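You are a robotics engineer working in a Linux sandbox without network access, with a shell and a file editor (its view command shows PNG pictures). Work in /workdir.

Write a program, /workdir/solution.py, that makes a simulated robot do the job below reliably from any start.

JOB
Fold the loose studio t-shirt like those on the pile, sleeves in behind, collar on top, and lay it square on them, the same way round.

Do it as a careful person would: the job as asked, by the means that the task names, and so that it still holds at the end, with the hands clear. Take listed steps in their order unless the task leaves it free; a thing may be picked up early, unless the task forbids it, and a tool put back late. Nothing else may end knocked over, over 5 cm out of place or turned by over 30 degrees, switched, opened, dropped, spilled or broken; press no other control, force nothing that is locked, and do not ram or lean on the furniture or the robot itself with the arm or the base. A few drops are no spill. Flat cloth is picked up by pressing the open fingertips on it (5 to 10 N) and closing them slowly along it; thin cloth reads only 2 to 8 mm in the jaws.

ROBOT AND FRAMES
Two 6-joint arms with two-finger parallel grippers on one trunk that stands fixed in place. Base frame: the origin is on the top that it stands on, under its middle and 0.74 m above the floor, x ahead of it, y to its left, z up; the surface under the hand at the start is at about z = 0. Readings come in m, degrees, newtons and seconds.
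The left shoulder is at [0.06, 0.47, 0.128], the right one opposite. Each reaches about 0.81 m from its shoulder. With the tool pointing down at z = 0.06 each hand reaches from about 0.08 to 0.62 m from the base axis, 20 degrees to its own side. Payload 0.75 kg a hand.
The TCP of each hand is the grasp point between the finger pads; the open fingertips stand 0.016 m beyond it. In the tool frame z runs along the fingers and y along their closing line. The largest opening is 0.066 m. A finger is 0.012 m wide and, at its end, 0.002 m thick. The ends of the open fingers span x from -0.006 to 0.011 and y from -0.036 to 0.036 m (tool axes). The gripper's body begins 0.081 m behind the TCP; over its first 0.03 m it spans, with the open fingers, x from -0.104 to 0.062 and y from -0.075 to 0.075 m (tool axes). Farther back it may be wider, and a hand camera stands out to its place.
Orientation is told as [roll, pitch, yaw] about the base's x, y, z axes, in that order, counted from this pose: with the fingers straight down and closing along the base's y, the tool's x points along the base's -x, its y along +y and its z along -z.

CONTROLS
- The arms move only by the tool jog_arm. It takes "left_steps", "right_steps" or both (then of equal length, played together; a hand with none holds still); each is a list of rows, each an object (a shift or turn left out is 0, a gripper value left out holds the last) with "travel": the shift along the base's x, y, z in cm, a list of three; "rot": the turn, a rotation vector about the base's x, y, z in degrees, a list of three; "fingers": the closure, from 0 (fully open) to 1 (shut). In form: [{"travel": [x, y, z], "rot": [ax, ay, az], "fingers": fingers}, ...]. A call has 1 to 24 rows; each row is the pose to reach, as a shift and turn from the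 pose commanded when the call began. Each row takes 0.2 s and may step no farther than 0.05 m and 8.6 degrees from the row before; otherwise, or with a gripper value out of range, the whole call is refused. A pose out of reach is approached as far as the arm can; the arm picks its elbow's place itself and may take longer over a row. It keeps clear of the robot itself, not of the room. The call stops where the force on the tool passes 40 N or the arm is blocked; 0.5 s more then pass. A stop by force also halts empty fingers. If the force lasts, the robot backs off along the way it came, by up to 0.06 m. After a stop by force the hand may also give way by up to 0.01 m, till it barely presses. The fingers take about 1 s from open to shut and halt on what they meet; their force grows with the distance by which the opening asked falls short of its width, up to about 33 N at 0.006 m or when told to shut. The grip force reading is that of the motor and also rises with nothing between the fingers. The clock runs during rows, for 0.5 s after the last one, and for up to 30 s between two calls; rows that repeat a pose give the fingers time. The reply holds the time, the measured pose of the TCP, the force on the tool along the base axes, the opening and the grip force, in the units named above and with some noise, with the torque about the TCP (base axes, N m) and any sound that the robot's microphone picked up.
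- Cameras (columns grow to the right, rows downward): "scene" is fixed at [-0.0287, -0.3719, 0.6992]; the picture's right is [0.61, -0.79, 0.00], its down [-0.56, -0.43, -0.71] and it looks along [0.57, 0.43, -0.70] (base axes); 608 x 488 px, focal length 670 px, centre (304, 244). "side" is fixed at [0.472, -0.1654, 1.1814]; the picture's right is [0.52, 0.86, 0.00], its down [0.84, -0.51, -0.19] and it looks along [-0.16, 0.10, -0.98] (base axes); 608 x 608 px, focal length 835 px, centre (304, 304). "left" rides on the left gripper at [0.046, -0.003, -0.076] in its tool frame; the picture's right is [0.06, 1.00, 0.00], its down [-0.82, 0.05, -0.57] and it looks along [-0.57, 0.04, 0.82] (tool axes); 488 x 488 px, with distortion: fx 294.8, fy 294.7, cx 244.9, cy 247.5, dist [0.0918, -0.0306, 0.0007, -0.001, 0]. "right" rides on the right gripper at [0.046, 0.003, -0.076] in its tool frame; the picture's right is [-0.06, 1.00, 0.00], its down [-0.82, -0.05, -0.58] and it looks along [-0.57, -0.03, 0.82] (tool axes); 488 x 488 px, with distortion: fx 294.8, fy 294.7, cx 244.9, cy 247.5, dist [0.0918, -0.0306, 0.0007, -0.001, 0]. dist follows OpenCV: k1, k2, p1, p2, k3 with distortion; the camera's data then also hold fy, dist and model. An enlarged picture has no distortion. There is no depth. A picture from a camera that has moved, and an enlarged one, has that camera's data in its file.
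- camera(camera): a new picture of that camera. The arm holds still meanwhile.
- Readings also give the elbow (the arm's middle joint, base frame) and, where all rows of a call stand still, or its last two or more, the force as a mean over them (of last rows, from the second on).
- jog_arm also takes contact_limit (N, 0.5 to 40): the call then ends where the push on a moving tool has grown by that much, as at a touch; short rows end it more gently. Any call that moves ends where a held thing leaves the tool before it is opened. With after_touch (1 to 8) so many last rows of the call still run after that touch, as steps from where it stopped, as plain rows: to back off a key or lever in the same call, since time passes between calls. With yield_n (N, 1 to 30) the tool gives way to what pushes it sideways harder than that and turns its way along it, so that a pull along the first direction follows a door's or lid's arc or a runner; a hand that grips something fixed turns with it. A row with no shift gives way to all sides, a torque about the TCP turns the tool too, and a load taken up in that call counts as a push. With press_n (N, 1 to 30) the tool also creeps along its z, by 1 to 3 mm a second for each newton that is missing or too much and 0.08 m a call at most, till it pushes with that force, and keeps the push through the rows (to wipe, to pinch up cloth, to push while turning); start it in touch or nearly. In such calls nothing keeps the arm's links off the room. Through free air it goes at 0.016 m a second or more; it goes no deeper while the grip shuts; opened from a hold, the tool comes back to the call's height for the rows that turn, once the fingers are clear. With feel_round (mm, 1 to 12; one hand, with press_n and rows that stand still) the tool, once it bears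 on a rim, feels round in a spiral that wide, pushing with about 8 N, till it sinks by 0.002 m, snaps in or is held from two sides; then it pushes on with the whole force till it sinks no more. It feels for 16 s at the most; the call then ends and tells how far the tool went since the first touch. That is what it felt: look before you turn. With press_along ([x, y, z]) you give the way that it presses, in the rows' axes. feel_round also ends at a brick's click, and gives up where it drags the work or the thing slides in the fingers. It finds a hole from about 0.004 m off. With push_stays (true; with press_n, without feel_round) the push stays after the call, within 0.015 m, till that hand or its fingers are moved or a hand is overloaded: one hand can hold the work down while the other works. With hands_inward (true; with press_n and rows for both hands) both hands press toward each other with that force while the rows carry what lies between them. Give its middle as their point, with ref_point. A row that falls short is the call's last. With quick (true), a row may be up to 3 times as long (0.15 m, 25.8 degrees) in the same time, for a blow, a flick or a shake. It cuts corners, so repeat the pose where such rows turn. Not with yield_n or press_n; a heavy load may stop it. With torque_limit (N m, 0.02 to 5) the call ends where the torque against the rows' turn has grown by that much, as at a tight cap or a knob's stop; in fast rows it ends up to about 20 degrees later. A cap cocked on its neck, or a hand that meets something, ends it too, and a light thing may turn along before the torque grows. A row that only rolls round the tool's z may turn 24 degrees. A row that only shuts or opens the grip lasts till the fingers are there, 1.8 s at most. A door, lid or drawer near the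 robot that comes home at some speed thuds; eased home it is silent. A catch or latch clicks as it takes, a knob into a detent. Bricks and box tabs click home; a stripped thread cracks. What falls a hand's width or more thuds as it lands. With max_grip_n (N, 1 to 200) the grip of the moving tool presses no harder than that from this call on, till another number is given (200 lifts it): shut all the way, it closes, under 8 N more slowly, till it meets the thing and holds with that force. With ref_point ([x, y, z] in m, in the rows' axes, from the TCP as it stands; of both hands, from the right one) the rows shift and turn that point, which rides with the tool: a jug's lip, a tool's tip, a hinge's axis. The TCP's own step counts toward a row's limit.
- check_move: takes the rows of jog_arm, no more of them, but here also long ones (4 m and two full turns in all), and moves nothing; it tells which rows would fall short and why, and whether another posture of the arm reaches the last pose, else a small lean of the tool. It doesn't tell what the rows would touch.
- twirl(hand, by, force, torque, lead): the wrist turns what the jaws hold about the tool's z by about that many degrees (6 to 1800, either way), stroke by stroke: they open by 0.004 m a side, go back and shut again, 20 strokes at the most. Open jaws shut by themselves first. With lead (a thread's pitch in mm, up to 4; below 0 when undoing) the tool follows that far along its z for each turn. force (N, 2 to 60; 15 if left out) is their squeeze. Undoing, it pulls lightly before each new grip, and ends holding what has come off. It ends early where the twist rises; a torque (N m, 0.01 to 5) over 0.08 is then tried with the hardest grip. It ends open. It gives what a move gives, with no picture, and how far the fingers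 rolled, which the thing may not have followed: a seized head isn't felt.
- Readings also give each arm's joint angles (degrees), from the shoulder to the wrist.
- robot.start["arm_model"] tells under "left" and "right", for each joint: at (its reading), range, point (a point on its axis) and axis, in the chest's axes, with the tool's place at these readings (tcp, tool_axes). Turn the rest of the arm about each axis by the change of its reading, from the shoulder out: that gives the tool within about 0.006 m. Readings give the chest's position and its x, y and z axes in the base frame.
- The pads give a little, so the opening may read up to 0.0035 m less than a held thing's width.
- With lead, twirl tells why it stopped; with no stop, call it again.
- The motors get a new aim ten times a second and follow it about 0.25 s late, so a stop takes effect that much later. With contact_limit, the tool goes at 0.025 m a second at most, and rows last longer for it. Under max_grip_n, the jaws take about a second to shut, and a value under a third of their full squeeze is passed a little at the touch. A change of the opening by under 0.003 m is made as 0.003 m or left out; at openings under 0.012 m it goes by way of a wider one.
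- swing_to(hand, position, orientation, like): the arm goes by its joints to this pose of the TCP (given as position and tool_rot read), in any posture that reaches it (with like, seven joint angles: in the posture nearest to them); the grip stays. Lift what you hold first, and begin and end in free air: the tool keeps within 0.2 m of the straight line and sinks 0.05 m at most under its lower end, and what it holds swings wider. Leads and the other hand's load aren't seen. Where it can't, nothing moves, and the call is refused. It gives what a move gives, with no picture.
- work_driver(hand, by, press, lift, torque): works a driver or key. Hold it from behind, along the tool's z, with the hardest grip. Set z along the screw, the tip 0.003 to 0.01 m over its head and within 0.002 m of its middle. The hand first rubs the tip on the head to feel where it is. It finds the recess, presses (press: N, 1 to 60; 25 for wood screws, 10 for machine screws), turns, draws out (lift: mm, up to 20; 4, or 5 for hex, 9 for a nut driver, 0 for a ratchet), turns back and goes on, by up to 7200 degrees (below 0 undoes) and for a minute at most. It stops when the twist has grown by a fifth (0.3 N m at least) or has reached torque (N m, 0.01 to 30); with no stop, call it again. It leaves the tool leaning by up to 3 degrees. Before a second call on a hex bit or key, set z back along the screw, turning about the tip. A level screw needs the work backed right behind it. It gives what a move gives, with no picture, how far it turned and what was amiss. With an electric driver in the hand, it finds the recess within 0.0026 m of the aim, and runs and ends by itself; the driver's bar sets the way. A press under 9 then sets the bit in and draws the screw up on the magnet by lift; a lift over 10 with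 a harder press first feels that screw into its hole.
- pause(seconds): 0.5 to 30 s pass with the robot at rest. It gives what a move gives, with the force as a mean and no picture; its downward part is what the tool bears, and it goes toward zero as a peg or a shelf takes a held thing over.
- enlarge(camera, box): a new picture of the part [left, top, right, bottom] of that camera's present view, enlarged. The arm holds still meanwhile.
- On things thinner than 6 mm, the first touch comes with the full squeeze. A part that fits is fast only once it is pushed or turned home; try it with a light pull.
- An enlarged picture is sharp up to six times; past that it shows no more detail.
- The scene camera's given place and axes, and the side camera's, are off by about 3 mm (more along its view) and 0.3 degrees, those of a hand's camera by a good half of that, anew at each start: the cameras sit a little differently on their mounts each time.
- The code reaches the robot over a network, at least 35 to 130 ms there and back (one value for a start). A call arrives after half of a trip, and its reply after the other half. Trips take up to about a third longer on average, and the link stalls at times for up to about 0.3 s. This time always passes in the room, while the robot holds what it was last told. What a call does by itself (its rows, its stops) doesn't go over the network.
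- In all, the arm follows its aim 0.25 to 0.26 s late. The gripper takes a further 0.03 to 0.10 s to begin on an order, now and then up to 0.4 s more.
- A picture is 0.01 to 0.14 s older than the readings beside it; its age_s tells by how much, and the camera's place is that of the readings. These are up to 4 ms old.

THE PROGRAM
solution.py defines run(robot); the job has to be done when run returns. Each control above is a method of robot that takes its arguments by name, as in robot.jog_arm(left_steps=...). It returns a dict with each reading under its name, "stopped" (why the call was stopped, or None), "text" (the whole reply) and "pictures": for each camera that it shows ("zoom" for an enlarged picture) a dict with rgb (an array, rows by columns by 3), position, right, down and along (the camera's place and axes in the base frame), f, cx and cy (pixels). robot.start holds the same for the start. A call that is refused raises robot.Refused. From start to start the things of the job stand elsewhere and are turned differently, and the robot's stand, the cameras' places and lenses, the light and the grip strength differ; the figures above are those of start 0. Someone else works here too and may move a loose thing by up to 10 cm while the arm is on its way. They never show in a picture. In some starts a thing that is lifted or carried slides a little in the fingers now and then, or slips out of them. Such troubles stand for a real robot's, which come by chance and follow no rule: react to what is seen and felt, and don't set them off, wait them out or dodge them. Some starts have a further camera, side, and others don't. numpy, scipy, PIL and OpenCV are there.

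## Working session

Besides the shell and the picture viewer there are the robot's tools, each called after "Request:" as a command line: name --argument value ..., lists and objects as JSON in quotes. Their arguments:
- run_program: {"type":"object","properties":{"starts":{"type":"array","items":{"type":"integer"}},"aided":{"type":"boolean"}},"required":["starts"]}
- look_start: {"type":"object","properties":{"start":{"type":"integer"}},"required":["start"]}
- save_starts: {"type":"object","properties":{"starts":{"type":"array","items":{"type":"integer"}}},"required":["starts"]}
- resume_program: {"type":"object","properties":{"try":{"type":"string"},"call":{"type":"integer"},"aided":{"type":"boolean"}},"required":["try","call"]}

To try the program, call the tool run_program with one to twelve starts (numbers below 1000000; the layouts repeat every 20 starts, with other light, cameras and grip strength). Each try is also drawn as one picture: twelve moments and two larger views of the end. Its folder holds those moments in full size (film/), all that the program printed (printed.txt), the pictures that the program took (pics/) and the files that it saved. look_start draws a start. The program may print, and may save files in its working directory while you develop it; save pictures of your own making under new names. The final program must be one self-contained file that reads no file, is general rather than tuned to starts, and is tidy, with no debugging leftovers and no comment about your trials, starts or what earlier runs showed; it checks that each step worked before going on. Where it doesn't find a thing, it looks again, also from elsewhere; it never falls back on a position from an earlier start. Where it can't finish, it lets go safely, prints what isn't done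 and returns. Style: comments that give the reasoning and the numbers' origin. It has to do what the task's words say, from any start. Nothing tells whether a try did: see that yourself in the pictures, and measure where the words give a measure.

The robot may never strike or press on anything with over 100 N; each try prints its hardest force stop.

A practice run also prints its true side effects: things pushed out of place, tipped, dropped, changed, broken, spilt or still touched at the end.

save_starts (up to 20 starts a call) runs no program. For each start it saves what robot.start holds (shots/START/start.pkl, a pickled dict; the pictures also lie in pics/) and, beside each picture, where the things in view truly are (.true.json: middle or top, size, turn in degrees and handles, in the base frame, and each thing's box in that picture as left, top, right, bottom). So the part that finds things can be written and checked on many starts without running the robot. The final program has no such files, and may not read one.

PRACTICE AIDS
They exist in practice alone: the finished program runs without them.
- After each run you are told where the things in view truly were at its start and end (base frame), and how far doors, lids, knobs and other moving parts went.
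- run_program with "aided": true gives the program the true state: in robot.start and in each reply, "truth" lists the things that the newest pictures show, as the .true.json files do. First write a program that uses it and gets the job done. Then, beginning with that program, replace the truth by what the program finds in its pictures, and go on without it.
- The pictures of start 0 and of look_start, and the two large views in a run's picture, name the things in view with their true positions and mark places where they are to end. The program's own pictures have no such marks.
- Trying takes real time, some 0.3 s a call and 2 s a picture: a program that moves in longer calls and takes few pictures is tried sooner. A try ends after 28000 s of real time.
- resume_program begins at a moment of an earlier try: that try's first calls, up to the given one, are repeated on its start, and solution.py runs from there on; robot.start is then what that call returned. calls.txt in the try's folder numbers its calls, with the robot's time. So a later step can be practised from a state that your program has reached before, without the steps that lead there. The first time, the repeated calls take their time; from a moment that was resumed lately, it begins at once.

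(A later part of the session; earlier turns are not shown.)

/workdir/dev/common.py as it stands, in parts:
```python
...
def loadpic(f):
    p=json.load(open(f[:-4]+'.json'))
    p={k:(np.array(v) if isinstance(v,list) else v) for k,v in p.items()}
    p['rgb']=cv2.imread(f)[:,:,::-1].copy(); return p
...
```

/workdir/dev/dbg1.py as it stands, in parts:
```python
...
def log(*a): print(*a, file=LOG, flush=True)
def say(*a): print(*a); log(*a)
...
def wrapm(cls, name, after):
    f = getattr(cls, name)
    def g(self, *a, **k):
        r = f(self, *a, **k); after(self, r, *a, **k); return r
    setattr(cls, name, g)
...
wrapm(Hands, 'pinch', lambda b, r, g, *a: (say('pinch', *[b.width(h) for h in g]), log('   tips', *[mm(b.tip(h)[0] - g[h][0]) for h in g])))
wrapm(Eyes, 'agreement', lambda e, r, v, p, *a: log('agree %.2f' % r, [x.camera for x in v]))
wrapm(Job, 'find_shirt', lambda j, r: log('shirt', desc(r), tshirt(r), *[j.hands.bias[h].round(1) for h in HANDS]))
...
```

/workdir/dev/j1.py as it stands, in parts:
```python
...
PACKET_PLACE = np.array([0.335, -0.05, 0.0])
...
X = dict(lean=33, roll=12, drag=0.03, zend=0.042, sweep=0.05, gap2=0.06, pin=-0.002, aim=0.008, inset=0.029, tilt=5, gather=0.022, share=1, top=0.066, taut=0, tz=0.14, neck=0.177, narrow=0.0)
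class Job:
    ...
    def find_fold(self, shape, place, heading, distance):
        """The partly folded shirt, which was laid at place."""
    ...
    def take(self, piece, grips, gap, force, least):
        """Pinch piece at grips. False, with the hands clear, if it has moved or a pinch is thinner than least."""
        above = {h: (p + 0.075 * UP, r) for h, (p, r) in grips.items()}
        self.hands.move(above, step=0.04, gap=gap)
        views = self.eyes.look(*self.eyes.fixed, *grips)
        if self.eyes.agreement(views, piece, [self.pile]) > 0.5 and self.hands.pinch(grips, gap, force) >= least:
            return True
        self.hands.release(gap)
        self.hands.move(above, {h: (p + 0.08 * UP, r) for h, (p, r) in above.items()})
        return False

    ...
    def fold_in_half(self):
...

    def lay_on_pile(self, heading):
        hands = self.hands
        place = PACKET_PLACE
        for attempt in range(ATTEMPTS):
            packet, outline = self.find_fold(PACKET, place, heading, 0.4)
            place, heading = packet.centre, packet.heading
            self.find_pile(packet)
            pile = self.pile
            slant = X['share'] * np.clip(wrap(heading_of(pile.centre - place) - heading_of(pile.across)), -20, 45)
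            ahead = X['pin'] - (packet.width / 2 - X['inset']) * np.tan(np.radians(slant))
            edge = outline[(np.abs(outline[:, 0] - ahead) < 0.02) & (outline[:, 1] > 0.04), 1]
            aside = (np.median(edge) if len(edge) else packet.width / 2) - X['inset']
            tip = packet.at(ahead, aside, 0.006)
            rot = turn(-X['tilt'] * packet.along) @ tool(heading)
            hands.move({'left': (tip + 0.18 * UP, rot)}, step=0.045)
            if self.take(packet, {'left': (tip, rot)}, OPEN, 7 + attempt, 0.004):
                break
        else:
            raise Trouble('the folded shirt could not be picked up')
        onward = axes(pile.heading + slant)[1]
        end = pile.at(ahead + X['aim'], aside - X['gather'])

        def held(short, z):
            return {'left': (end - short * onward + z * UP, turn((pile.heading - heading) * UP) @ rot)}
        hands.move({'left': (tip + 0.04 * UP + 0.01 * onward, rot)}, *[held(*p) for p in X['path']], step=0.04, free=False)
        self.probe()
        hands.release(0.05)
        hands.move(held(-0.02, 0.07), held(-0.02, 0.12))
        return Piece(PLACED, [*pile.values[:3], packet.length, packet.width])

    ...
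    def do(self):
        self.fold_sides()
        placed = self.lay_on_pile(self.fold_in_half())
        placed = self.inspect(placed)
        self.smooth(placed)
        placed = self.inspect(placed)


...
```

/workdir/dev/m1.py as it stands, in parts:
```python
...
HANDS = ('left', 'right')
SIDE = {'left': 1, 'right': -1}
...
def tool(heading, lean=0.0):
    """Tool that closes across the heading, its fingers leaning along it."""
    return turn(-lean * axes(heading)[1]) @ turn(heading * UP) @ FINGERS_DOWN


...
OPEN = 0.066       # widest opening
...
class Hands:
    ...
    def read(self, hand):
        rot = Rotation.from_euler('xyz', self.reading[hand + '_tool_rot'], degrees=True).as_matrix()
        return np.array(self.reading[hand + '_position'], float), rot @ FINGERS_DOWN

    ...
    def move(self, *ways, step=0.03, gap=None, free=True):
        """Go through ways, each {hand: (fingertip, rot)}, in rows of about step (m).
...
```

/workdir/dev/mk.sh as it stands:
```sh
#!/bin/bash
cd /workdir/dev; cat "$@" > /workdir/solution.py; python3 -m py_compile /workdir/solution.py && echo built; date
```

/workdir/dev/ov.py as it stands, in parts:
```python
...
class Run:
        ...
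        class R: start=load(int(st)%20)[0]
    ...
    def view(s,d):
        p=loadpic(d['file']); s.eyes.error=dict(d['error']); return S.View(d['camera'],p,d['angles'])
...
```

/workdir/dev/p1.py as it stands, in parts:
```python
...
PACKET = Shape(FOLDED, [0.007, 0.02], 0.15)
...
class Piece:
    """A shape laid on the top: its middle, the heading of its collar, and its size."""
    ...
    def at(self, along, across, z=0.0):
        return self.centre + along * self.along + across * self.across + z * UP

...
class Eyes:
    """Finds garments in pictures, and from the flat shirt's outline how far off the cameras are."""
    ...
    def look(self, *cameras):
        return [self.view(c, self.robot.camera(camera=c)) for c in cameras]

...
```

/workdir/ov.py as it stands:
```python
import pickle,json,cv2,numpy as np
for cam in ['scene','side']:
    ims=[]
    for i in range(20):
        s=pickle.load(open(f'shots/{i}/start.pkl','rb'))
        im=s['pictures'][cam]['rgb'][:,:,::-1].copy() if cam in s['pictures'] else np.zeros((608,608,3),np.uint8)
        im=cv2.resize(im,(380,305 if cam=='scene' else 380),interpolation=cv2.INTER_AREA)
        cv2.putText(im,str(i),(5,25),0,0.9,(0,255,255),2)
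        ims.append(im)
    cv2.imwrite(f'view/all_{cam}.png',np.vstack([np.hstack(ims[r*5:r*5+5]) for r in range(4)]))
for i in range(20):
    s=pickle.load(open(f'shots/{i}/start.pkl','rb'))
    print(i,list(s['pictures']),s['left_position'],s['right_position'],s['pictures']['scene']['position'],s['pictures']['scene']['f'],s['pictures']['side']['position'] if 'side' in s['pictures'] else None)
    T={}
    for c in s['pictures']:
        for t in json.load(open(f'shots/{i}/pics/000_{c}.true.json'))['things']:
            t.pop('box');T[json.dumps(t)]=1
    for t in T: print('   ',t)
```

View /workdir/view/m.png

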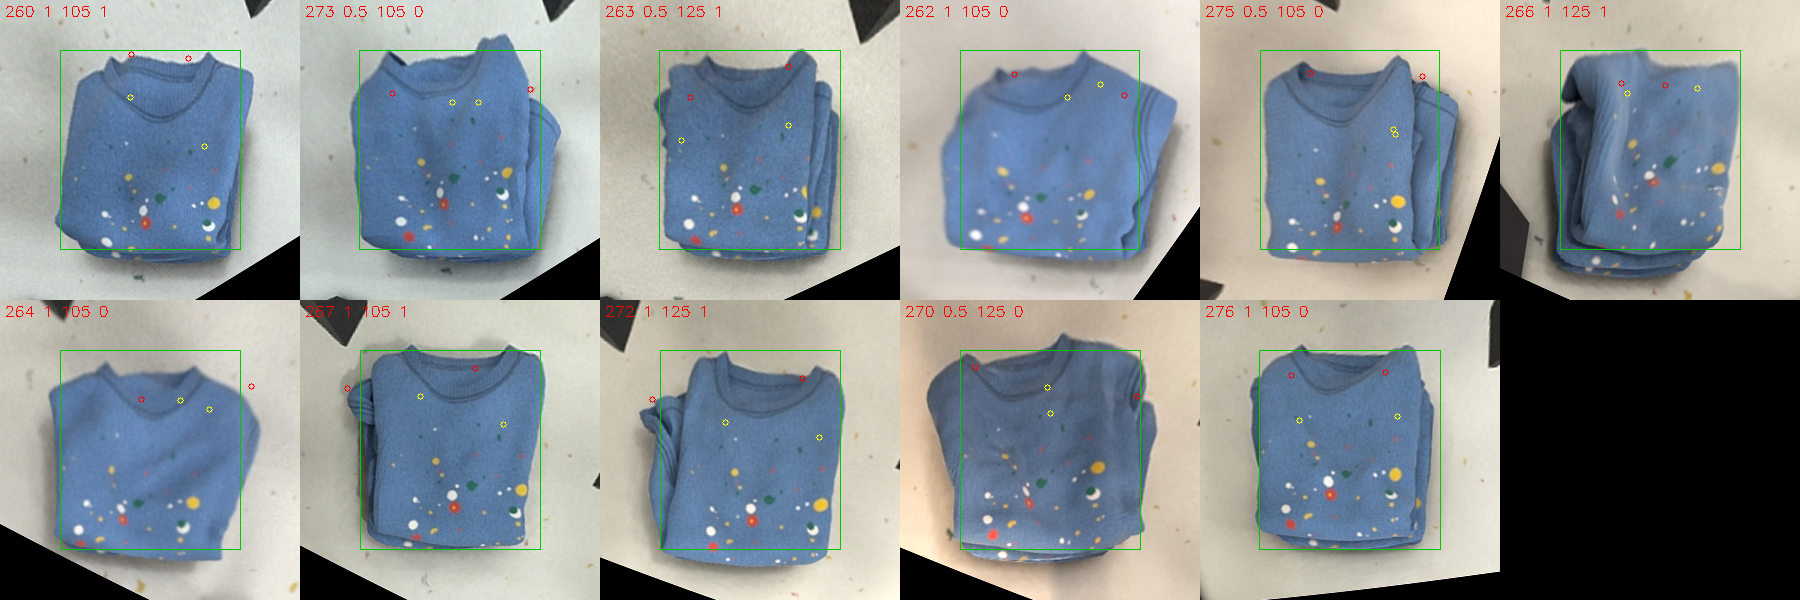

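```bash
cd /workdir/dev; cat > tk.py <<'E'
from ov import *
pre,st,tag,k=sys.argv[1:5]; R=Run(pre,st); D=[d for d in R.D if d['tag']==tag]; out=[]
for d in D[int(k):int(k)+4]:
    v=R.view(d); im=loadpic(d['file'])['rgb'][:,:,::-1].copy()
    px=cv2.projectPoints(v.edge,np.zeros(3),np.zeros(3),v.lens,v.dist)[0][:,0] if len(v.edge) else []
    for p in px: cv2.circle(im,tuple(int(x) for x in p),2,(0,0,255),-1)
    out.append(cv2.resize(im,(int(im.shape[1]*450/im.shape[0]),450)))
cv2.imwrite('/workdir/view/k.png',np.hstack(out))
E
python3 tk.py 022 261 take 4 2>/dev/null; python3 ov.py 022 266,262,264,270,273,272 0.15 right:packet-1:0.34,-0.05,0.02 left:probe:R side:inspect0:P left:inspect0:P right:inspect-1:R 2>/dev/null
```

```text
(no output)
```

View /workdir/view/k.png

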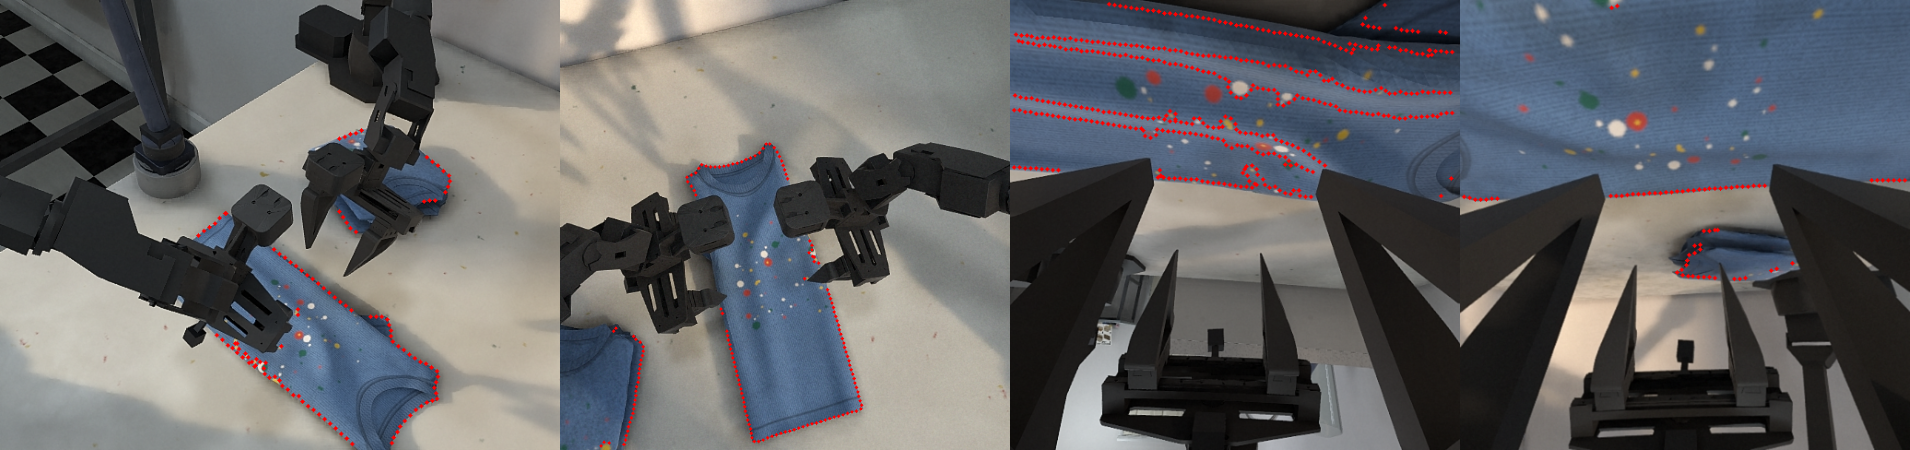

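View /workdir/view/m.png

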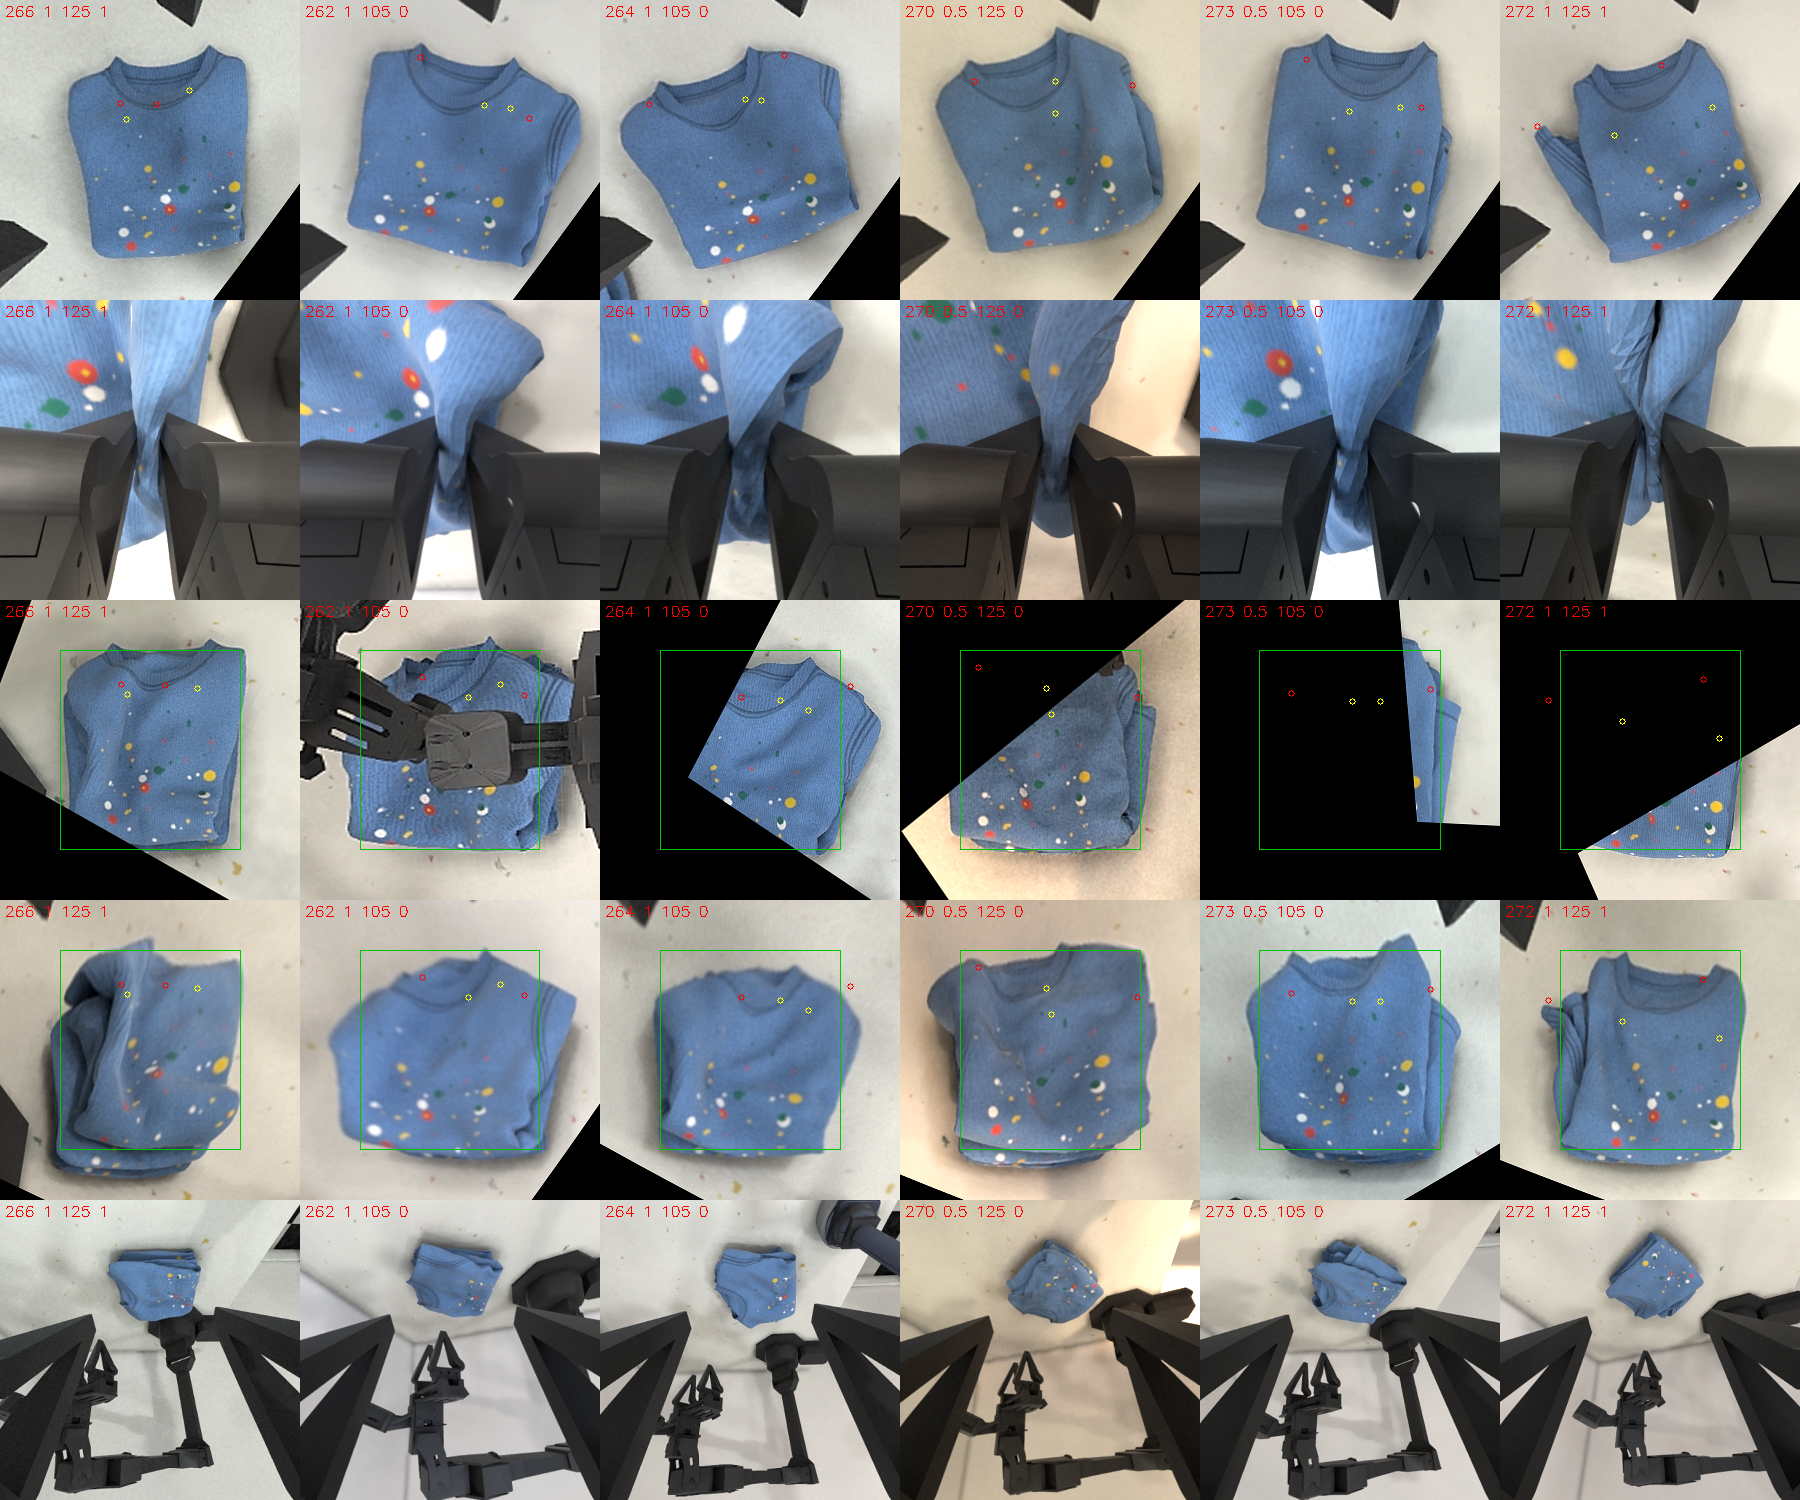

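```bash
cd /workdir/dev; cp j1.py j1_022.py; python3 - <<'E'
s=open('j1.py').read()
s=s.replace("views = self.eyes.look(*self.eyes.fixed, *grips)","views = self.eyes.look(*self.eyes.fixed)")
s=s.replace('''    def lay_on_pile(self, heading):''','''    def square_up(self, heading):
        hands = self.hands
        for ahead, half in X['tucks']:
            packet, outline = self.find_fold(PACKET, PACKET_PLACE, heading, 0.4)
            packet = Piece(PACKET, [*packet.centre[:2], (heading + packet.heading) / 2, packet.length, packet.width])

            def beside(aside, z):
                return {h: (packet.at(ahead, SIDE[h] * aside, z), tool(packet.heading - 90 * SIDE[h], X['tlean'])) for h in HANDS}
            hands.move(beside(0.17, 0.16), beside(0.135, 0.03), step=0.045, gap=OPEN)
            hands.move(beside(0.13, 0.004), beside(half, 0.004), beside(half, 0.004), beside(0.11, 0.008), beside(0.135, 0.04), step=0.015, free=False)
            hands.move(beside(0.17, 0.16), step=0.045)
        return heading

    def lay_on_pile(self, heading):''')
s=s.replace("self.lay_on_pile(self.fold_in_half())","self.lay_on_pile(self.square_up(self.fold_in_half()))")
open('j1.py','w').write(s)
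s=open('dbg1.py').read()
s=s.replace("wrapm(Eyes, 'agreement', lambda e, r, v, p, *a: log('agree %.2f' % r, [x.camera for x in v]))","_ag = Eyes.agreement\nwrapm(Eyes, 'agreement', lambda e, r, v, p, *a: log('agree %.2f' % r, [(x.camera, round(float(_ag(e, [x], p, *a)), 2)) for x in v]))")
open('dbg1.py','w').write(s)
E
cat > x1.py <<'E'

def vary(k):
    n, half, tlean = {0: (9, 72, 33), 1: (16, 72, 33), 13: (9, 62, 33), 3: (9, 72, 15), 2: (9, 62, 15), 15: (16, 62, 33), 6: (9, 80, 33), 4: (9, 72, 33),
                      7: (16, 72, 15), 12: (9, 62, 33), 10: (9, 72, 15), 16: (9, 80, 15)}.get(k, (9, 72, 33))
    say(n, half, tlean); z = 0.11
    X.update(share=0.7, path=[(0.2, 0.075), (0.13, z - 0.012), (0.07, z), (0.03, z), (0.005, 0.085), (0, 0.06)], narrow=np.array([n, n + 1]) / 1000,
             taut=0.035, top=0.095, tucks=[(0.035, half / 1000)] * 2, tlean=tlean)
E
./mk.sh m1.py p1.py j1.py dbg1.py x1.py; cat fake2.py | head -70; OMP_NUM_THREADS=1 timeout 500 python3 fake2.py 0 2 4 12 2>&1 | tail -30
```

```text
built
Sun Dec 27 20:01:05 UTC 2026
# smoke test with an ideal kinematic robot and perception replaced by expected places
import sys, numpy as np, os, importlib.util
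sys.path.insert(0,'/workdir/dev'); from common import load, frame
os.makedirs('/tmp/fk',exist_ok=True); os.chdir('/tmp/fk')
spec=importlib.util.spec_from_file_location('sol','/workdir/solution.py'); S=importlib.util.module_from_spec(spec); spec.loader.exec_module(S)
from scipy.spatial.transform import Rotation
S.say=S.log
class Fake:
    class Refused(Exception): pass
    def __init__(s,i):
        st,s.sh,s.pl=load(i); s.i=i; s.start=st; s.r=dict(st); s.r['text']=''; s.r['stopped']=None
        b=S.Hands(s); s.arm=b.arm; s.cmd=dict(b.sent); s.q={h:b.angles(h) for h in S.HANDS}; s.warn={}
        for h in S.HANDS: s.r[h+'_grip_width']=0.006
    def note(s,k,*a):
        if k not in s.warn: s.warn[k]=1; print('  ',s.i,*k,*a)
    def jog_arm(s,left_steps=None,right_steps=None,**kw):
        s.r=dict(s.r); n=len(left_steps or right_steps); t=int(s.r['clock']//10*10); assert n<=24
        base=dict(s.cmd)
        for k in range(n):
            for h,rows in (('left',left_steps),('right',right_steps)):
                if not rows: continue
                w=rows[k]; p0,r0=base[h]; lp,lr=s.cmd[h]
                p=p0+np.array(w['travel'])/100; r=S.turn(w['rot'])@r0
                assert np.linalg.norm(p-lp)<=0.05 and np.linalg.norm(S.turn_between(lr,r))<=8.6
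                q0=s.q[h]; s.q[h]=q=s.arm[h].follow(s.q[h],p,r)
                if abs(q-q0).max()>26 or abs(q[5])>165 or abs(q[3])>165 or abs(q[4])<10 or abs(q[4])>123 or q[1]<-19: s.note(('joint',h,t),p.round(3),q.round())
                if np.linalg.norm(s.arm[h].chain(s.q[h])[0]-p)>0.003: s.note(('far',h,t),p)
                el=s.arm[h].chain(q)[2][2]
                if abs(el[1])>0.53: s.note(('elbow',h,t),el.round(3))
                s.cmd[h]=(p,r); s.r[h+'_position']=p; s.r[h+'_tool_rot']=Rotation.from_matrix(r@S.FINGERS_DOWN).as_euler('xyz',degrees=True)
                a=np.array(s.r[h+'_joint angles'],float); a[s.arm[h].joints]=s.q[h]; s.r[h+'_joint angles']=a
            pts={}
            for h in S.HANDS:
                p,r=s.cmd[h]; P=s.arm[h].chain(s.q[h])[2]
                pts[h]=np.array([p+r@[x,y,z] for x in (-0.05,0.062) for y in (-0.075,0,0.075) for z in (-0.081,-0.13)]+[p+r@[0,y,0.016] for y in (-0.035,0.035)]+[P[2]+(P[4]-P[2])*k for k in (0.3,0.6,0.8,1)])
            d=np.linalg.norm(pts['left'][:,None]-pts['right'][None],axis=2).min()
            if d<0.06: s.note(('close',t),round(d,3),s.cmd['left'][0].round(3),s.cmd['right'][0].round(3))
            for h in S.HANDS:
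                if np.hypot(*pts[h][:,:2].T).min()<0.058: s.note(('trunk',h,t),s.cmd[h][0].round(3))
        s.r['clock']+=0.2*n+0.5
        return s.r
for i in sys.argv[1:]:
    f=Fake(int(i)); o,u,v=frame(f.sh); t=f.pl[-1]
    shirt=S.Piece(S.FLAT,[*(o+0.1995*u),S.heading_of(u),*S.FLAT.size]); pile=S.Piece(S.PILE,[*t['centre'][:2],(t['yaw']+180)%180-90,*S.PILE.size])
    E=S.Eyes; E.look=lambda e,*c:[]; E.aim=lambda *a:0; E.outline=lambda *a:np.zeros((0,2)); E.agreement=lambda *a:1; E.fit=lambda e,v,p,*a,**k:p
    E.printed=lambda e,v,p:-0.06*S.axes(p.heading+25)[0]
    def search(e,shape,views,hs,others=()):
        if shape is S.FLAT: return shirt
        if shape is S.PILE: return pile
        return S.Piece(shape,[*(S.STRIP_PLACE if shape is S.STRIP else S.PACKET_PLACE+[0.02,0,0])[:2],np.mean(hs),*shape.size])
    E.search=search
    S.vary=(lambda v:(lambda k:v(int(i))))(getattr(S,"vary0",None) or S.__dict__.setdefault("vary0",S.vary)) if hasattr(S,"vary") else None
    S.run(f); print(i,round(f.r['clock']))
   0 trunk left 10 [ 0.168 -0.02   0.279]
   0 trunk left 20 [0.149 0.001 0.316]
0 108
2 111
4 104
   12 trunk left 10 [ 0.155 -0.03   0.25 ]
   12 trunk left 20 [ 0.15  -0.02   0.042]
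12 105
```

Request:
run_program --starts '[280,281,293,283,282,295,286,284,287,292,290,296]' --aided true

```text
start 280: the program ran to its end; ended at 131 s after 74 calls; force stops 1, the hardest at 40 N; side effects: none; picture: runs/023_start280/film.png
truly, at the start (base frame, m): blue studio t-shirt middle [0.431, -0.164, 0.002], its own corners (two of the hem, then the upper outer ends) [[0.192, -0.079, 0.002], [0.279, -0.367, 0.002], [0.595, -0.355, 0.003], [0.462, 0.086, 0.003]], the middle of its top edge [0.604, -0.112, 0.002], 100% lying open; folded blue t-shirt middle [0.231, 0.238, 0.03], turned -111.0 degrees; folded blue t-shirt middle [0.231, 0.229, 0.01], turned -114.0 degrees
truly, at the end (base frame, m): blue studio t-shirt middle [0.322, -0.054, 0.018], its own corners (two of the hem, then the upper outer ends) [[0.346, -0.039, 0.002], [0.357, -0.073, 0.008], [0.38, -0.109, 0.001], [0.377, -0.041, 0.001]], the middle of its top edge [0.449, -0.055, 0.002], 34% lying open; folded blue t-shirt middle [0.231, 0.229, 0.01], turned -114.0 degrees; folded blue t-shirt middle [0.231, 0.238, 0.03], turned -111.0 degrees
9 72 33
pinch 0.0036 0.0059
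S 378 164
pinch 0.0039 0.0043
S 361 170
pinch 0.0041 0.0048
S 344 173
pinch 0.0043 0.0042
P 200 204
NOTE 130.5 stopped in row 5 (right hand): the force on the tool passed its limit at 40 N (t []
Not done: a hand met something

start 281: the program ran to its end; ended at 76 s after 48 calls; force stops 1, the hardest at 40 N; side effects: none; picture: runs/023_start281/film.png
truly, at the start (base frame, m): blue studio t-shirt middle [0.427, -0.1, 0.002], its own corners (two of the hem, then the upper outer ends) [[0.212, 0.036, 0.002], [0.233, -0.264, 0.003], [0.544, -0.322, 0.003], [0.512, 0.137, 0.003]], the middle of its top edge [0.607, -0.087, 0.002], 100% lying open; folded blue t-shirt middle [0.249, 0.219, 0.03], turned -107.0 degrees; folded blue t-shirt middle [0.249, 0.21, 0.01], turned -110.0 degrees
truly, at the end (base frame, m): blue studio t-shirt middle [0.33, -0.051, 0.016], its own corners (two of the hem, then the upper outer ends) [[0.418, -0.043, 0.009], [0.409, -0.098, 0.004], [0.341, 0.031, 0.001], [0.363, -0.089, 0.014]], the middle of its top edge [0.432, -0.077, 0.002], 26% lying open; folded blue t-shirt middle [0.249, 0.21, 0.01], turned -110.0 degrees; folded blue t-shirt middle [0.249, 0.219, 0.03], turned -107.0 degrees
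16 72 33
pinch 0.0047 0.0031
S 386 132
pinch 0.0081 0.0073
P 188 160
NOTE 75.7 stopped in row 5 (right hand): the force on the tool passed its limit at 40 N (t []
Not done: a hand met something

start 293: the program ran to its end; ended at 109 s after 74 calls; force stops 1, the hardest at 40 N; side effects: none; picture: runs/023_start293/film.png
truly, at the start (base frame, m): blue studio t-shirt middle [0.398, -0.153, 0.002], its own corners (two of the hem, then the upper outer ends) [[0.187, -0.01, 0.002], [0.199, -0.311, 0.002], [0.507, -0.379, 0.003], [0.49, 0.081, 0.003]], the middle of its top edge [0.578, -0.146, 0.002], 100% lying open; folded blue t-shirt middle [0.223, 0.242, 0.03], turned -113.0 degrees; folded blue t-shirt middle [0.222, 0.233, 0.01], turned -116.0 degrees
truly, at the end (base frame, m): blue studio t-shirt middle [0.33, -0.06, 0.013], its own corners (two of the hem, then the upper outer ends) [[0.443, -0.044, 0.014], [0.429, -0.113, 0.009], [0.366, -0.01, 0.009], [0.341, -0.123, 0.02]], the middle of its top edge [0.416, -0.079, 0.017], 26% lying open; folded blue t-shirt middle [0.222, 0.233, 0.01], turned -116.0 degrees; folded blue t-shirt middle [0.223, 0.242, 0.03], turned -113.0 degrees
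9 62 33
pinch 0.0046 0.0049
S 388 154
NOTE 52.1 stopped in row 4 (right hand): the held thing left the tool; the commanded pose  []
pinch 0.0049 0.0067
S 375 153
pinch 0.0 0.007
S 376 149
pinch 0.007 0.0072
P 192 163
NOTE 109.2 stopped in row 6 (right hand): the force on the tool passed its limit at 40 N (t []
Not done: a hand met something

start 283: the program ran to its end; ended at 133 s after 84 calls; force stops 0; side effects: none; picture: runs/023_start283/film.png
truly, at the start (base frame, m): blue studio t-shirt middle [0.431, -0.099, 0.002], its own corners (two of the hem, then the upper outer ends) [[0.215, 0.037, 0.002], [0.237, -0.264, 0.002], [0.548, -0.321, 0.003], [0.515, 0.138, 0.003]], the middle of its top edge [0.61, -0.085, 0.002], 100% lying open; folded blue t-shirt middle [0.255, 0.233, 0.03], turned -102.0 degrees; folded blue t-shirt middle [0.257, 0.225, 0.01], turned -104.0 degrees
truly, at the end (base frame, m): blue studio t-shirt middle [0.252, 0.233, 0.054], its own corners (two of the hem, then the upper outer ends) [[0.354, 0.263, 0.046], [0.346, 0.178, 0.048], [0.284, 0.234, 0.045], [0.262, 0.17, 0.061]], the middle of its top edge [0.344, 0.219, 0.054], 25% lying open; folded blue t-shirt middle [0.255, 0.233, 0.03], turned -102.0 degrees; folded blue t-shirt middle [0.257, 0.225, 0.01], turned -104.0 degrees
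9 72 15
pinch 0.0033 0.004
S 385 158
pinch 0.0076 0.0073
P 191 167
P 189 165
P 191 165
pinch 0.0096
true [-77  83][-83 -83][ 91 -78][85 77] neck [90  5] top [78] pile [0]

start 282: the program ran to its end; ended at 139 s after 86 calls; force stops 0; side effects: none; picture: runs/023_start282/film.png
truly, at the start (base frame, m): blue studio t-shirt middle [0.302, -0.11, 0.002], its own corners (two of the hem, then the upper outer ends) [[0.106, 0.053, 0.002], [0.088, -0.248, 0.002], [0.388, -0.346, 0.003], [0.417, 0.113, 0.003]], the middle of its top edge [0.482, -0.121, 0.002], 100% lying open; folded blue t-shirt middle [0.308, 0.332, 0.03], turned -111.0 degrees; folded blue t-shirt middle [0.307, 0.323, 0.01], turned -113.0 degrees
truly, at the end (base frame, m): blue studio t-shirt middle [0.308, 0.339, 0.053], its own corners (two of the hem, then the upper outer ends) [[0.403, 0.358, 0.046], [0.377, 0.265, 0.045], [0.341, 0.389, 0.056], [0.336, 0.278, 0.057]], the middle of its top edge [0.403, 0.301, 0.04], 27% lying open; folded blue t-shirt middle [0.308, 0.332, 0.03], turned -111.0 degrees; folded blue t-shirt middle [0.307, 0.323, 0.01], turned -113.0 degrees
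9 62 15
pinch 0.0052 0.0044
S 381 150
pinch 0.0076 0.0068
P 185 164
P 185 162
P 185 162
pinch 0.0104
true [-88  81][-86 -75][106 -60][81 89] neck [100   5] top [78] pile [0]

start 295: the program ran to its end; ended at 81 s after 48 calls; force stops 1, the hardest at 40 N; side effects: none; picture: runs/023_start295/film.png
truly, at the start (base frame, m): blue studio t-shirt middle [0.349, -0.095, 0.002], its own corners (two of the hem, then the upper outer ends) [[0.143, 0.054, 0.002], [0.145, -0.247, 0.002], [0.452, -0.324, 0.003], [0.448, 0.136, 0.003]], the middle of its top edge [0.529, -0.093, 0.002], 100% lying open; folded blue t-shirt middle [0.355, 0.353, 0.03], turned -117.0 degrees; folded blue t-shirt middle [0.352, 0.344, 0.01], turned -119.0 degrees
truly, at the end (base frame, m): blue studio t-shirt middle [0.337, -0.054, 0.014], its own corners (two of the hem, then the upper outer ends) [[0.428, -0.034, 0.007], [0.407, -0.098, 0.007], [0.387, -0.018, 0.014], [0.377, -0.109, 0.025]], the middle of its top edge [0.436, -0.066, 0.002], 27% lying open; folded blue t-shirt middle [0.352, 0.344, 0.01], turned -119.0 degrees; folded blue t-shirt middle [0.355, 0.353, 0.03], turned -117.0 degrees
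16 62 33
pinch 0.005 0.0043
S 383 152
pinch 0.0067 0.0074
P 190 168
NOTE 81.1 stopped in row 6 (right hand): the force on the tool passed its limit at 40 N (t []
Not done: a hand met something

start 286: the program ran to its end; ended at 77 s after 48 calls; force stops 1, the hardest at 40 N; side effects: none; picture: runs/023_start286/film.png
truly, at the start (base frame, m): blue studio t-shirt middle [0.32, -0.099, 0.002], its own corners (two of the hem, then the upper outer ends) [[0.107, 0.04, 0.002], [0.124, -0.261, 0.003], [0.434, -0.323, 0.003], [0.407, 0.137, 0.003]], the middle of its top edge [0.5, -0.088, 0.002], 100% lying open; folded blue t-shirt middle [0.148, 0.265, 0.03], turned -81.0 degrees; folded blue t-shirt middle [0.155, 0.263, 0.01], turned -84.0 degrees
truly, at the end (base frame, m): blue studio t-shirt middle [0.328, -0.055, 0.017], its own corners (two of the hem, then the upper outer ends) [[0.366, -0.017, 0.002], [0.386, -0.083, 0.004], [0.368, -0.013, 0.023], [0.392, -0.085, 0.015]], the middle of its top edge [0.421, -0.046, 0.002], 26% lying open; folded blue t-shirt middle [0.155, 0.263, 0.01], turned -84.0 degrees; folded blue t-shirt middle [0.148, 0.265, 0.03], turned -81.0 degrees
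9 80 33
pinch 0.0049 0.0043
S 384 150
pinch 0.0078 0.0069
P 174 170
NOTE 77.2 stopped in row 5 (left hand): the force on the tool passed its limit at 40 N (th []
Not done: a hand met something

start 284: the program ran to its end; ended at 72 s after 48 calls; force stops 1, the hardest at 40 N; side effects: none; picture: runs/023_start284/film.png
truly, at the start (base frame, m): blue studio t-shirt middle [0.379, -0.144, 0.002], its own corners (two of the hem, then the upper outer ends) [[0.163, -0.008, 0.002], [0.185, -0.309, 0.002], [0.496, -0.366, 0.003], [0.463, 0.093, 0.003]], the middle of its top edge [0.558, -0.13, 0.002], 100% lying open; folded blue t-shirt middle [0.168, 0.162, 0.03], turned -70.0 degrees; folded blue t-shirt middle [0.175, 0.161, 0.01], turned -73.0 degrees
truly, at the end (base frame, m): blue studio t-shirt middle [0.335, -0.058, 0.013], its own corners (two of the hem, then the upper outer ends) [[0.39, 0.047, 0.01], [0.43, -0.056, 0.008], [0.36, -0.013, 0.005], [0.391, -0.086, 0.022]], the middle of its top edge [0.427, -0.027, 0.006], 29% lying open; folded blue t-shirt middle [0.175, 0.161, 0.01], turned -73.0 degrees; folded blue t-shirt middle [0.168, 0.162, 0.03], turned -70.0 degrees
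9 72 33
pinch 0.0033 0.0031
S 384 156
pinch 0.007 0.0068
P 187 178
NOTE 72.0 stopped in row 6 (left hand): the force on the tool passed its limit at 40 N (th []
Not done: a hand met something

start 287: the program ran to its end; ended at 178 s after 112 calls; force stops 0; side effects: none; picture: runs/023_start287/film.png
truly, at the start (base frame, m): blue studio t-shirt middle [0.412, -0.194, 0.002], its own corners (two of the hem, then the upper outer ends) [[0.19, -0.07, 0.002], [0.227, -0.369, 0.002], [0.54, -0.41, 0.003], [0.483, 0.046, 0.003]], the middle of its top edge [0.591, -0.172, 0.002], 100% lying open; folded blue t-shirt middle [0.419, 0.239, 0.03], turned -92.0 degrees; folded blue t-shirt middle [0.425, 0.232, 0.01], turned -95.0 degrees
truly, at the end (base frame, m): blue studio t-shirt middle [0.421, 0.231, 0.052], its own corners (two of the hem, then the upper outer ends) [[0.487, 0.26, 0.042], [0.489, 0.228, 0.053], [0.47, 0.192, 0.053], [0.441, 0.199, 0.06]], the middle of its top edge [0.53, 0.255, 0.037], 30% lying open; folded blue t-shirt middle [0.419, 0.24, 0.03], turned -92.0 degrees; folded blue t-shirt middle [0.425, 0.233, 0.01], turned -95.0 degrees
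16 72 15
pinch 0.0028 0.0034
S 386 170
pinch 0.0038 0.004
S 367 170
pinch 0.0038 0.0041
S 360 173
pinch 0.0044 0.0043
P 182 190
P 181 188
P 181 188
pinch 0.0068
true [88 86][-78  76][-73 -98][  71 -106] neck [110  19] top [75] pile [1]

start 292: the program ran to its end; ended at 69 s after 48 calls; force stops 1, the hardest at 40 N; side effects: none; picture: runs/023_start292/film.png
truly, at the start (base frame, m): blue studio t-shirt middle [0.37, -0.194, 0.002], its own corners (two of the hem, then the upper outer ends) [[0.149, -0.068, 0.002], [0.183, -0.368, 0.002], [0.496, -0.411, 0.003], [0.444, 0.046, 0.003]], the middle of its top edge [0.549, -0.174, 0.002], 100% lying open; folded blue t-shirt middle [0.264, 0.213, 0.03], turned -59.0 degrees; folded blue t-shirt middle [0.271, 0.21, 0.01], turned -62.0 degrees
truly, at the end (base frame, m): blue studio t-shirt middle [0.335, -0.057, 0.014], its own corners (two of the hem, then the upper outer ends) [[0.379, 0.057, 0.013], [0.433, -0.086, 0.001], [0.381, -0.025, 0.005], [0.381, -0.063, 0.011]], the middle of its top edge [0.428, -0.023, 0.002], 31% lying open; folded blue t-shirt middle [0.271, 0.21, 0.01], turned -62.0 degrees; folded blue t-shirt middle [0.264, 0.213, 0.03], turned -59.0 degrees
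9 62 33
pinch 0.003 0.0035
S 379 168
pinch 0.0075 0.0077
P 182 191
NOTE 68.5 stopped in row 5 (left hand): the force on the tool passed its limit at 40 N (th []
Not done: a hand met something

start 290: the program ran to its end; ended at 137 s after 86 calls; force stops 0; side effects: none; picture: runs/023_start290/film.png
truly, at the start (base frame, m): blue studio t-shirt middle [0.42, -0.146, 0.002], its own corners (two of the hem, then the upper outer ends) [[0.193, -0.032, 0.002], [0.242, -0.328, 0.002], [0.557, -0.357, 0.003], [0.481, 0.097, 0.003]], the middle of its top edge [0.597, -0.116, 0.002], 100% lying open; folded blue t-shirt middle [0.24, 0.257, 0.03], turned -55.0 degrees; folded blue t-shirt middle [0.247, 0.251, 0.01], turned -58.0 degrees
truly, at the end (base frame, m): blue studio t-shirt middle [0.238, 0.251, 0.053], its own corners (two of the hem, then the upper outer ends) [[0.261, 0.373, 0.044], [0.32, 0.261, 0.047], [0.25, 0.302, 0.047], [0.294, 0.231, 0.066]], the middle of its top edge [0.327, 0.302, 0.042], 28% lying open; folded blue t-shirt middle [0.24, 0.257, 0.03], turned -55.0 degrees; folded blue t-shirt middle [0.247, 0.251, 0.01], turned -58.0 degrees
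9 72 15
pinch 0.0044 0.0048
S 383 155
pinch 0.0073 0.0075
P 194 173
P 194 167
P 190 167
NOTE 105.2 stopped in row 3 (left hand): the held thing left the tool; the commanded pose i []
pinch 0.0088
true [94 72][-78  82][-91 -78][ 93 -78] neck [ 97 -13] top [77] pile [0]

start 296: the program ran to its end; ended at 138 s after 86 calls; force stops 0; side effects: none; picture: runs/023_start296/film.png
truly, at the start (base frame, m): blue studio t-shirt middle [0.35, -0.132, 0.002], its own corners (two of the hem, then the upper outer ends) [[0.133, 0.002, 0.002], [0.158, -0.298, 0.002], [0.469, -0.353, 0.003], [0.432, 0.106, 0.003]], the middle of its top edge [0.529, -0.117, 0.002], 100% lying open; folded blue t-shirt middle [0.325, 0.286, 0.03], turned -68.0 degrees; folded blue t-shirt middle [0.332, 0.287, 0.01], turned -70.0 degrees
truly, at the end (base frame, m): blue studio t-shirt middle [0.325, 0.277, 0.052], its own corners (two of the hem, then the upper outer ends) [[0.392, 0.361, 0.042], [0.411, 0.263, 0.048], [0.374, 0.297, 0.046], [0.381, 0.266, 0.055]], the middle of its top edge [0.422, 0.313, 0.041], 29% lying open; folded blue t-shirt middle [0.325, 0.286, 0.03], turned -68.0 degrees; folded blue t-shirt middle [0.332, 0.287, 0.01], turned -70.0 degrees
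9 80 15
pinch 0.0062 0.0042
S 384 155
pinch 0.007 0.0066
P 185 174
P 185 172
P 185 171
pinch 0.0079
true [94 75][-80  77][-89 -76][  69 -102] neck [100 -11] top [73] pile [0]
```

```bash
cd /workdir/runs/023_start281; tail -n 3 calls.txt | cut -c1-1200; tail -n 5 log.txt | cut -c1-300; ls film; cd ../023_start283; grep -A8 '^P 191 167' log.txt | cut -c1-260; cd /workdir/dev;  python3 ov.py 023 283,282,287,290,296,280 0.15 right:packet0:0.34,-0.05,0.02 right:packet1:0.34,-0.05,0.02 right:packet2:0.34,-0.05,0.02 left:-1:P 2>/dev/null; python3 st.py 023 2>/dev/null
```

```text
46 70.8 s camera
47 74.2 s jog_arm
48 75.7 s jog_arm
t=70.7 left [320 240 220] err=[-3  1 -3] w=0.0655 q=[41. -2. 92.  1. 89. -5.] right [ 286 -125  286] err=[ 1  1 -2] w=0.0658 q=[ 56.  10.  64.  -0. 102.   0.]
P 188 160
    (338 -53) -12.7 L 188 W 160 top 42 box [-83  67][-88 -68][114 -52][88 80] own [76 27][ 80 -28][-15  83][ 33 -30] neck [97 -3]
t=74.2 left [398  72  30] err=[ 4 -1  2] w=0.0655 q=[ 38.  31.  87.  39.  53. -86.] right [ 345 -192   30] err=[-1  1 -1] w=0.0658 q=[ 32.   7. 128.  50.  33. -87.]
NOTE 75.7 stopped in row 5 (right hand): the force on the tool passed its limit at 40 N (t []
00_0s.png
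01_2s.png
02_9s.png
03_14s.png
04_24s.png
05_33s.png
06_39s.png
07_45s.png
08_46s.png
09_64s.png
10_71s.png
11_76s.png
P 191 167
    (340 -56) -10.8 L 191 W 167 top 32 box [-85  81][-89 -85][ 86 -76][85 79] own [91 41][ 91 -42][20 -1][ 14 -68] neck [85 -2]
t=72.9 left [398  70  30] err=[2 0 4] w=0.066 q=[ 44.  34.  76.  16.  63. -62.] right [ 350 -195   30] err=[3 2 4] w=0.066 q=[ 39.  10. 114.  13.  44. -50.]
t=76.4 left [398  70  40] err=[ 1 -2 -5] w=0.066 q=[ 44.  35.  74.  16.  66. -61.] right [ 350 -195   40] err=[1 0 0] w=0.066 q=[ 39.  10. 114.  12.  47. -50.]
t=77.6 left [405 105 160] err=[ 1 -3 -6] w=0.066 q=[ 41.  27.  65.  15.  84. -60.] right [ 343 -230  160] err=[-1  0  0] w=0.066 q=[ 34.  -3. 105.  10.  69. -49.]
t=79.7 left [320 240 220] err=[0 2 5] w=0.066 q=[41. -1. 89.  2. 93. -4.] right [ 286 -125  286] err=[-1 -3 -4] w=0.066 q=[ 57.   8.  66.  -1. 100.   1.]
P 189 165
    (339 -55) -10.2 L 189 W 165 top 32 box [-85  82][-90 -84][ 83 -76][86 76] own [91 40][ 89 -41][19 -1][ 13 -69] neck [85 -4]
t=82.8 left [397  71  30] err=[3 0 2] w=0.066 q=[ 44.  34.  77.  16.  63. -62.] right [ 350 -194   30] err=[-1  2  4] w=0.066 q=[ 39.  10. 115.  13.  44. -50.]
280 9 72 33        S 81/-72 76/-94 81/-54 nk  -9 top 40 | P L200 99/-98 100/-101 105/-109 nk 113   8 hem 8 24 top 46
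281 16 72 33       S 62/-72 61/-73 58/-68 nk -15 top 25 | P L188 74/-79 80/-82 78/-79 nk 97  -3 hem 76 80 top 42
282 9 62 15        S 74/-78 75/-81 74/-72 nk  -3 top 24 | P L185 80/-80 83/-81 84/-80 nk 96   2 hem 82 81 top 40 | F -102..114 -113..99
283 9 72 15        S 78/-86 73/-84 71/-76 nk  -2 top 28 | P L191 80/-83 84/-83 83/-80 nk 85  -2 hem 91 91 top 32 | F -103..111 -89..92
284 9 72 33        S 79/-83 73/-84 74/-76 nk -12 top 23 | P L187 81/-81 87/-88 97/-93 nk 90  -8 hem 82 83 top 35
286 9 80 33        S 76/-79 73/-80 74/-76 nk  -7 top 23 | P L174 73/-80 82/-84 85/-88 nk 90  -5 hem 39 51 top 41
287 16 72 15       S 85/-58 83/-89 84/-89 nk  16 top 33 | P L182 95/-92 93/-92 92/-98 nk 98  27 hem 43 57 top 44 | F -103..111 -109..88
290 9 72 15        S 78/-80 75/-83 75/-78 nk -15 top 22 | P L194 84/-80 88/-84 92/-84 nk 95 -16 hem 89 63 top 42 | F -116..89 -87..93
292 9 62 33        S 84/-99 77/-87 77/-80 nk  -8 top 23 | P L182 91/-88 91/-93 102/-99 nk 101  -4 hem 83 84 top 41
293 9 62 33        S 76/-83 70/-83 72/-76 nk  -8 top 23 | P L192 75/-78 79/-83 86/-85 nk 79  -2 hem 98 99 top 36
295 16 62 33       S 75/-80 72/-82 72/-75 nk -10 top 31 | P L190 82/-80 82/-85 87/-80 nk 99   0 hem 86 75 top 39
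296 9 80 15        S 78/-79 78/-82 77/-74 nk  -6 top 26 | P L185 83/-81 86/-86 93/-92 nk 92  -1 hem 79 66 top 44 | F -99..103 -107..83
```

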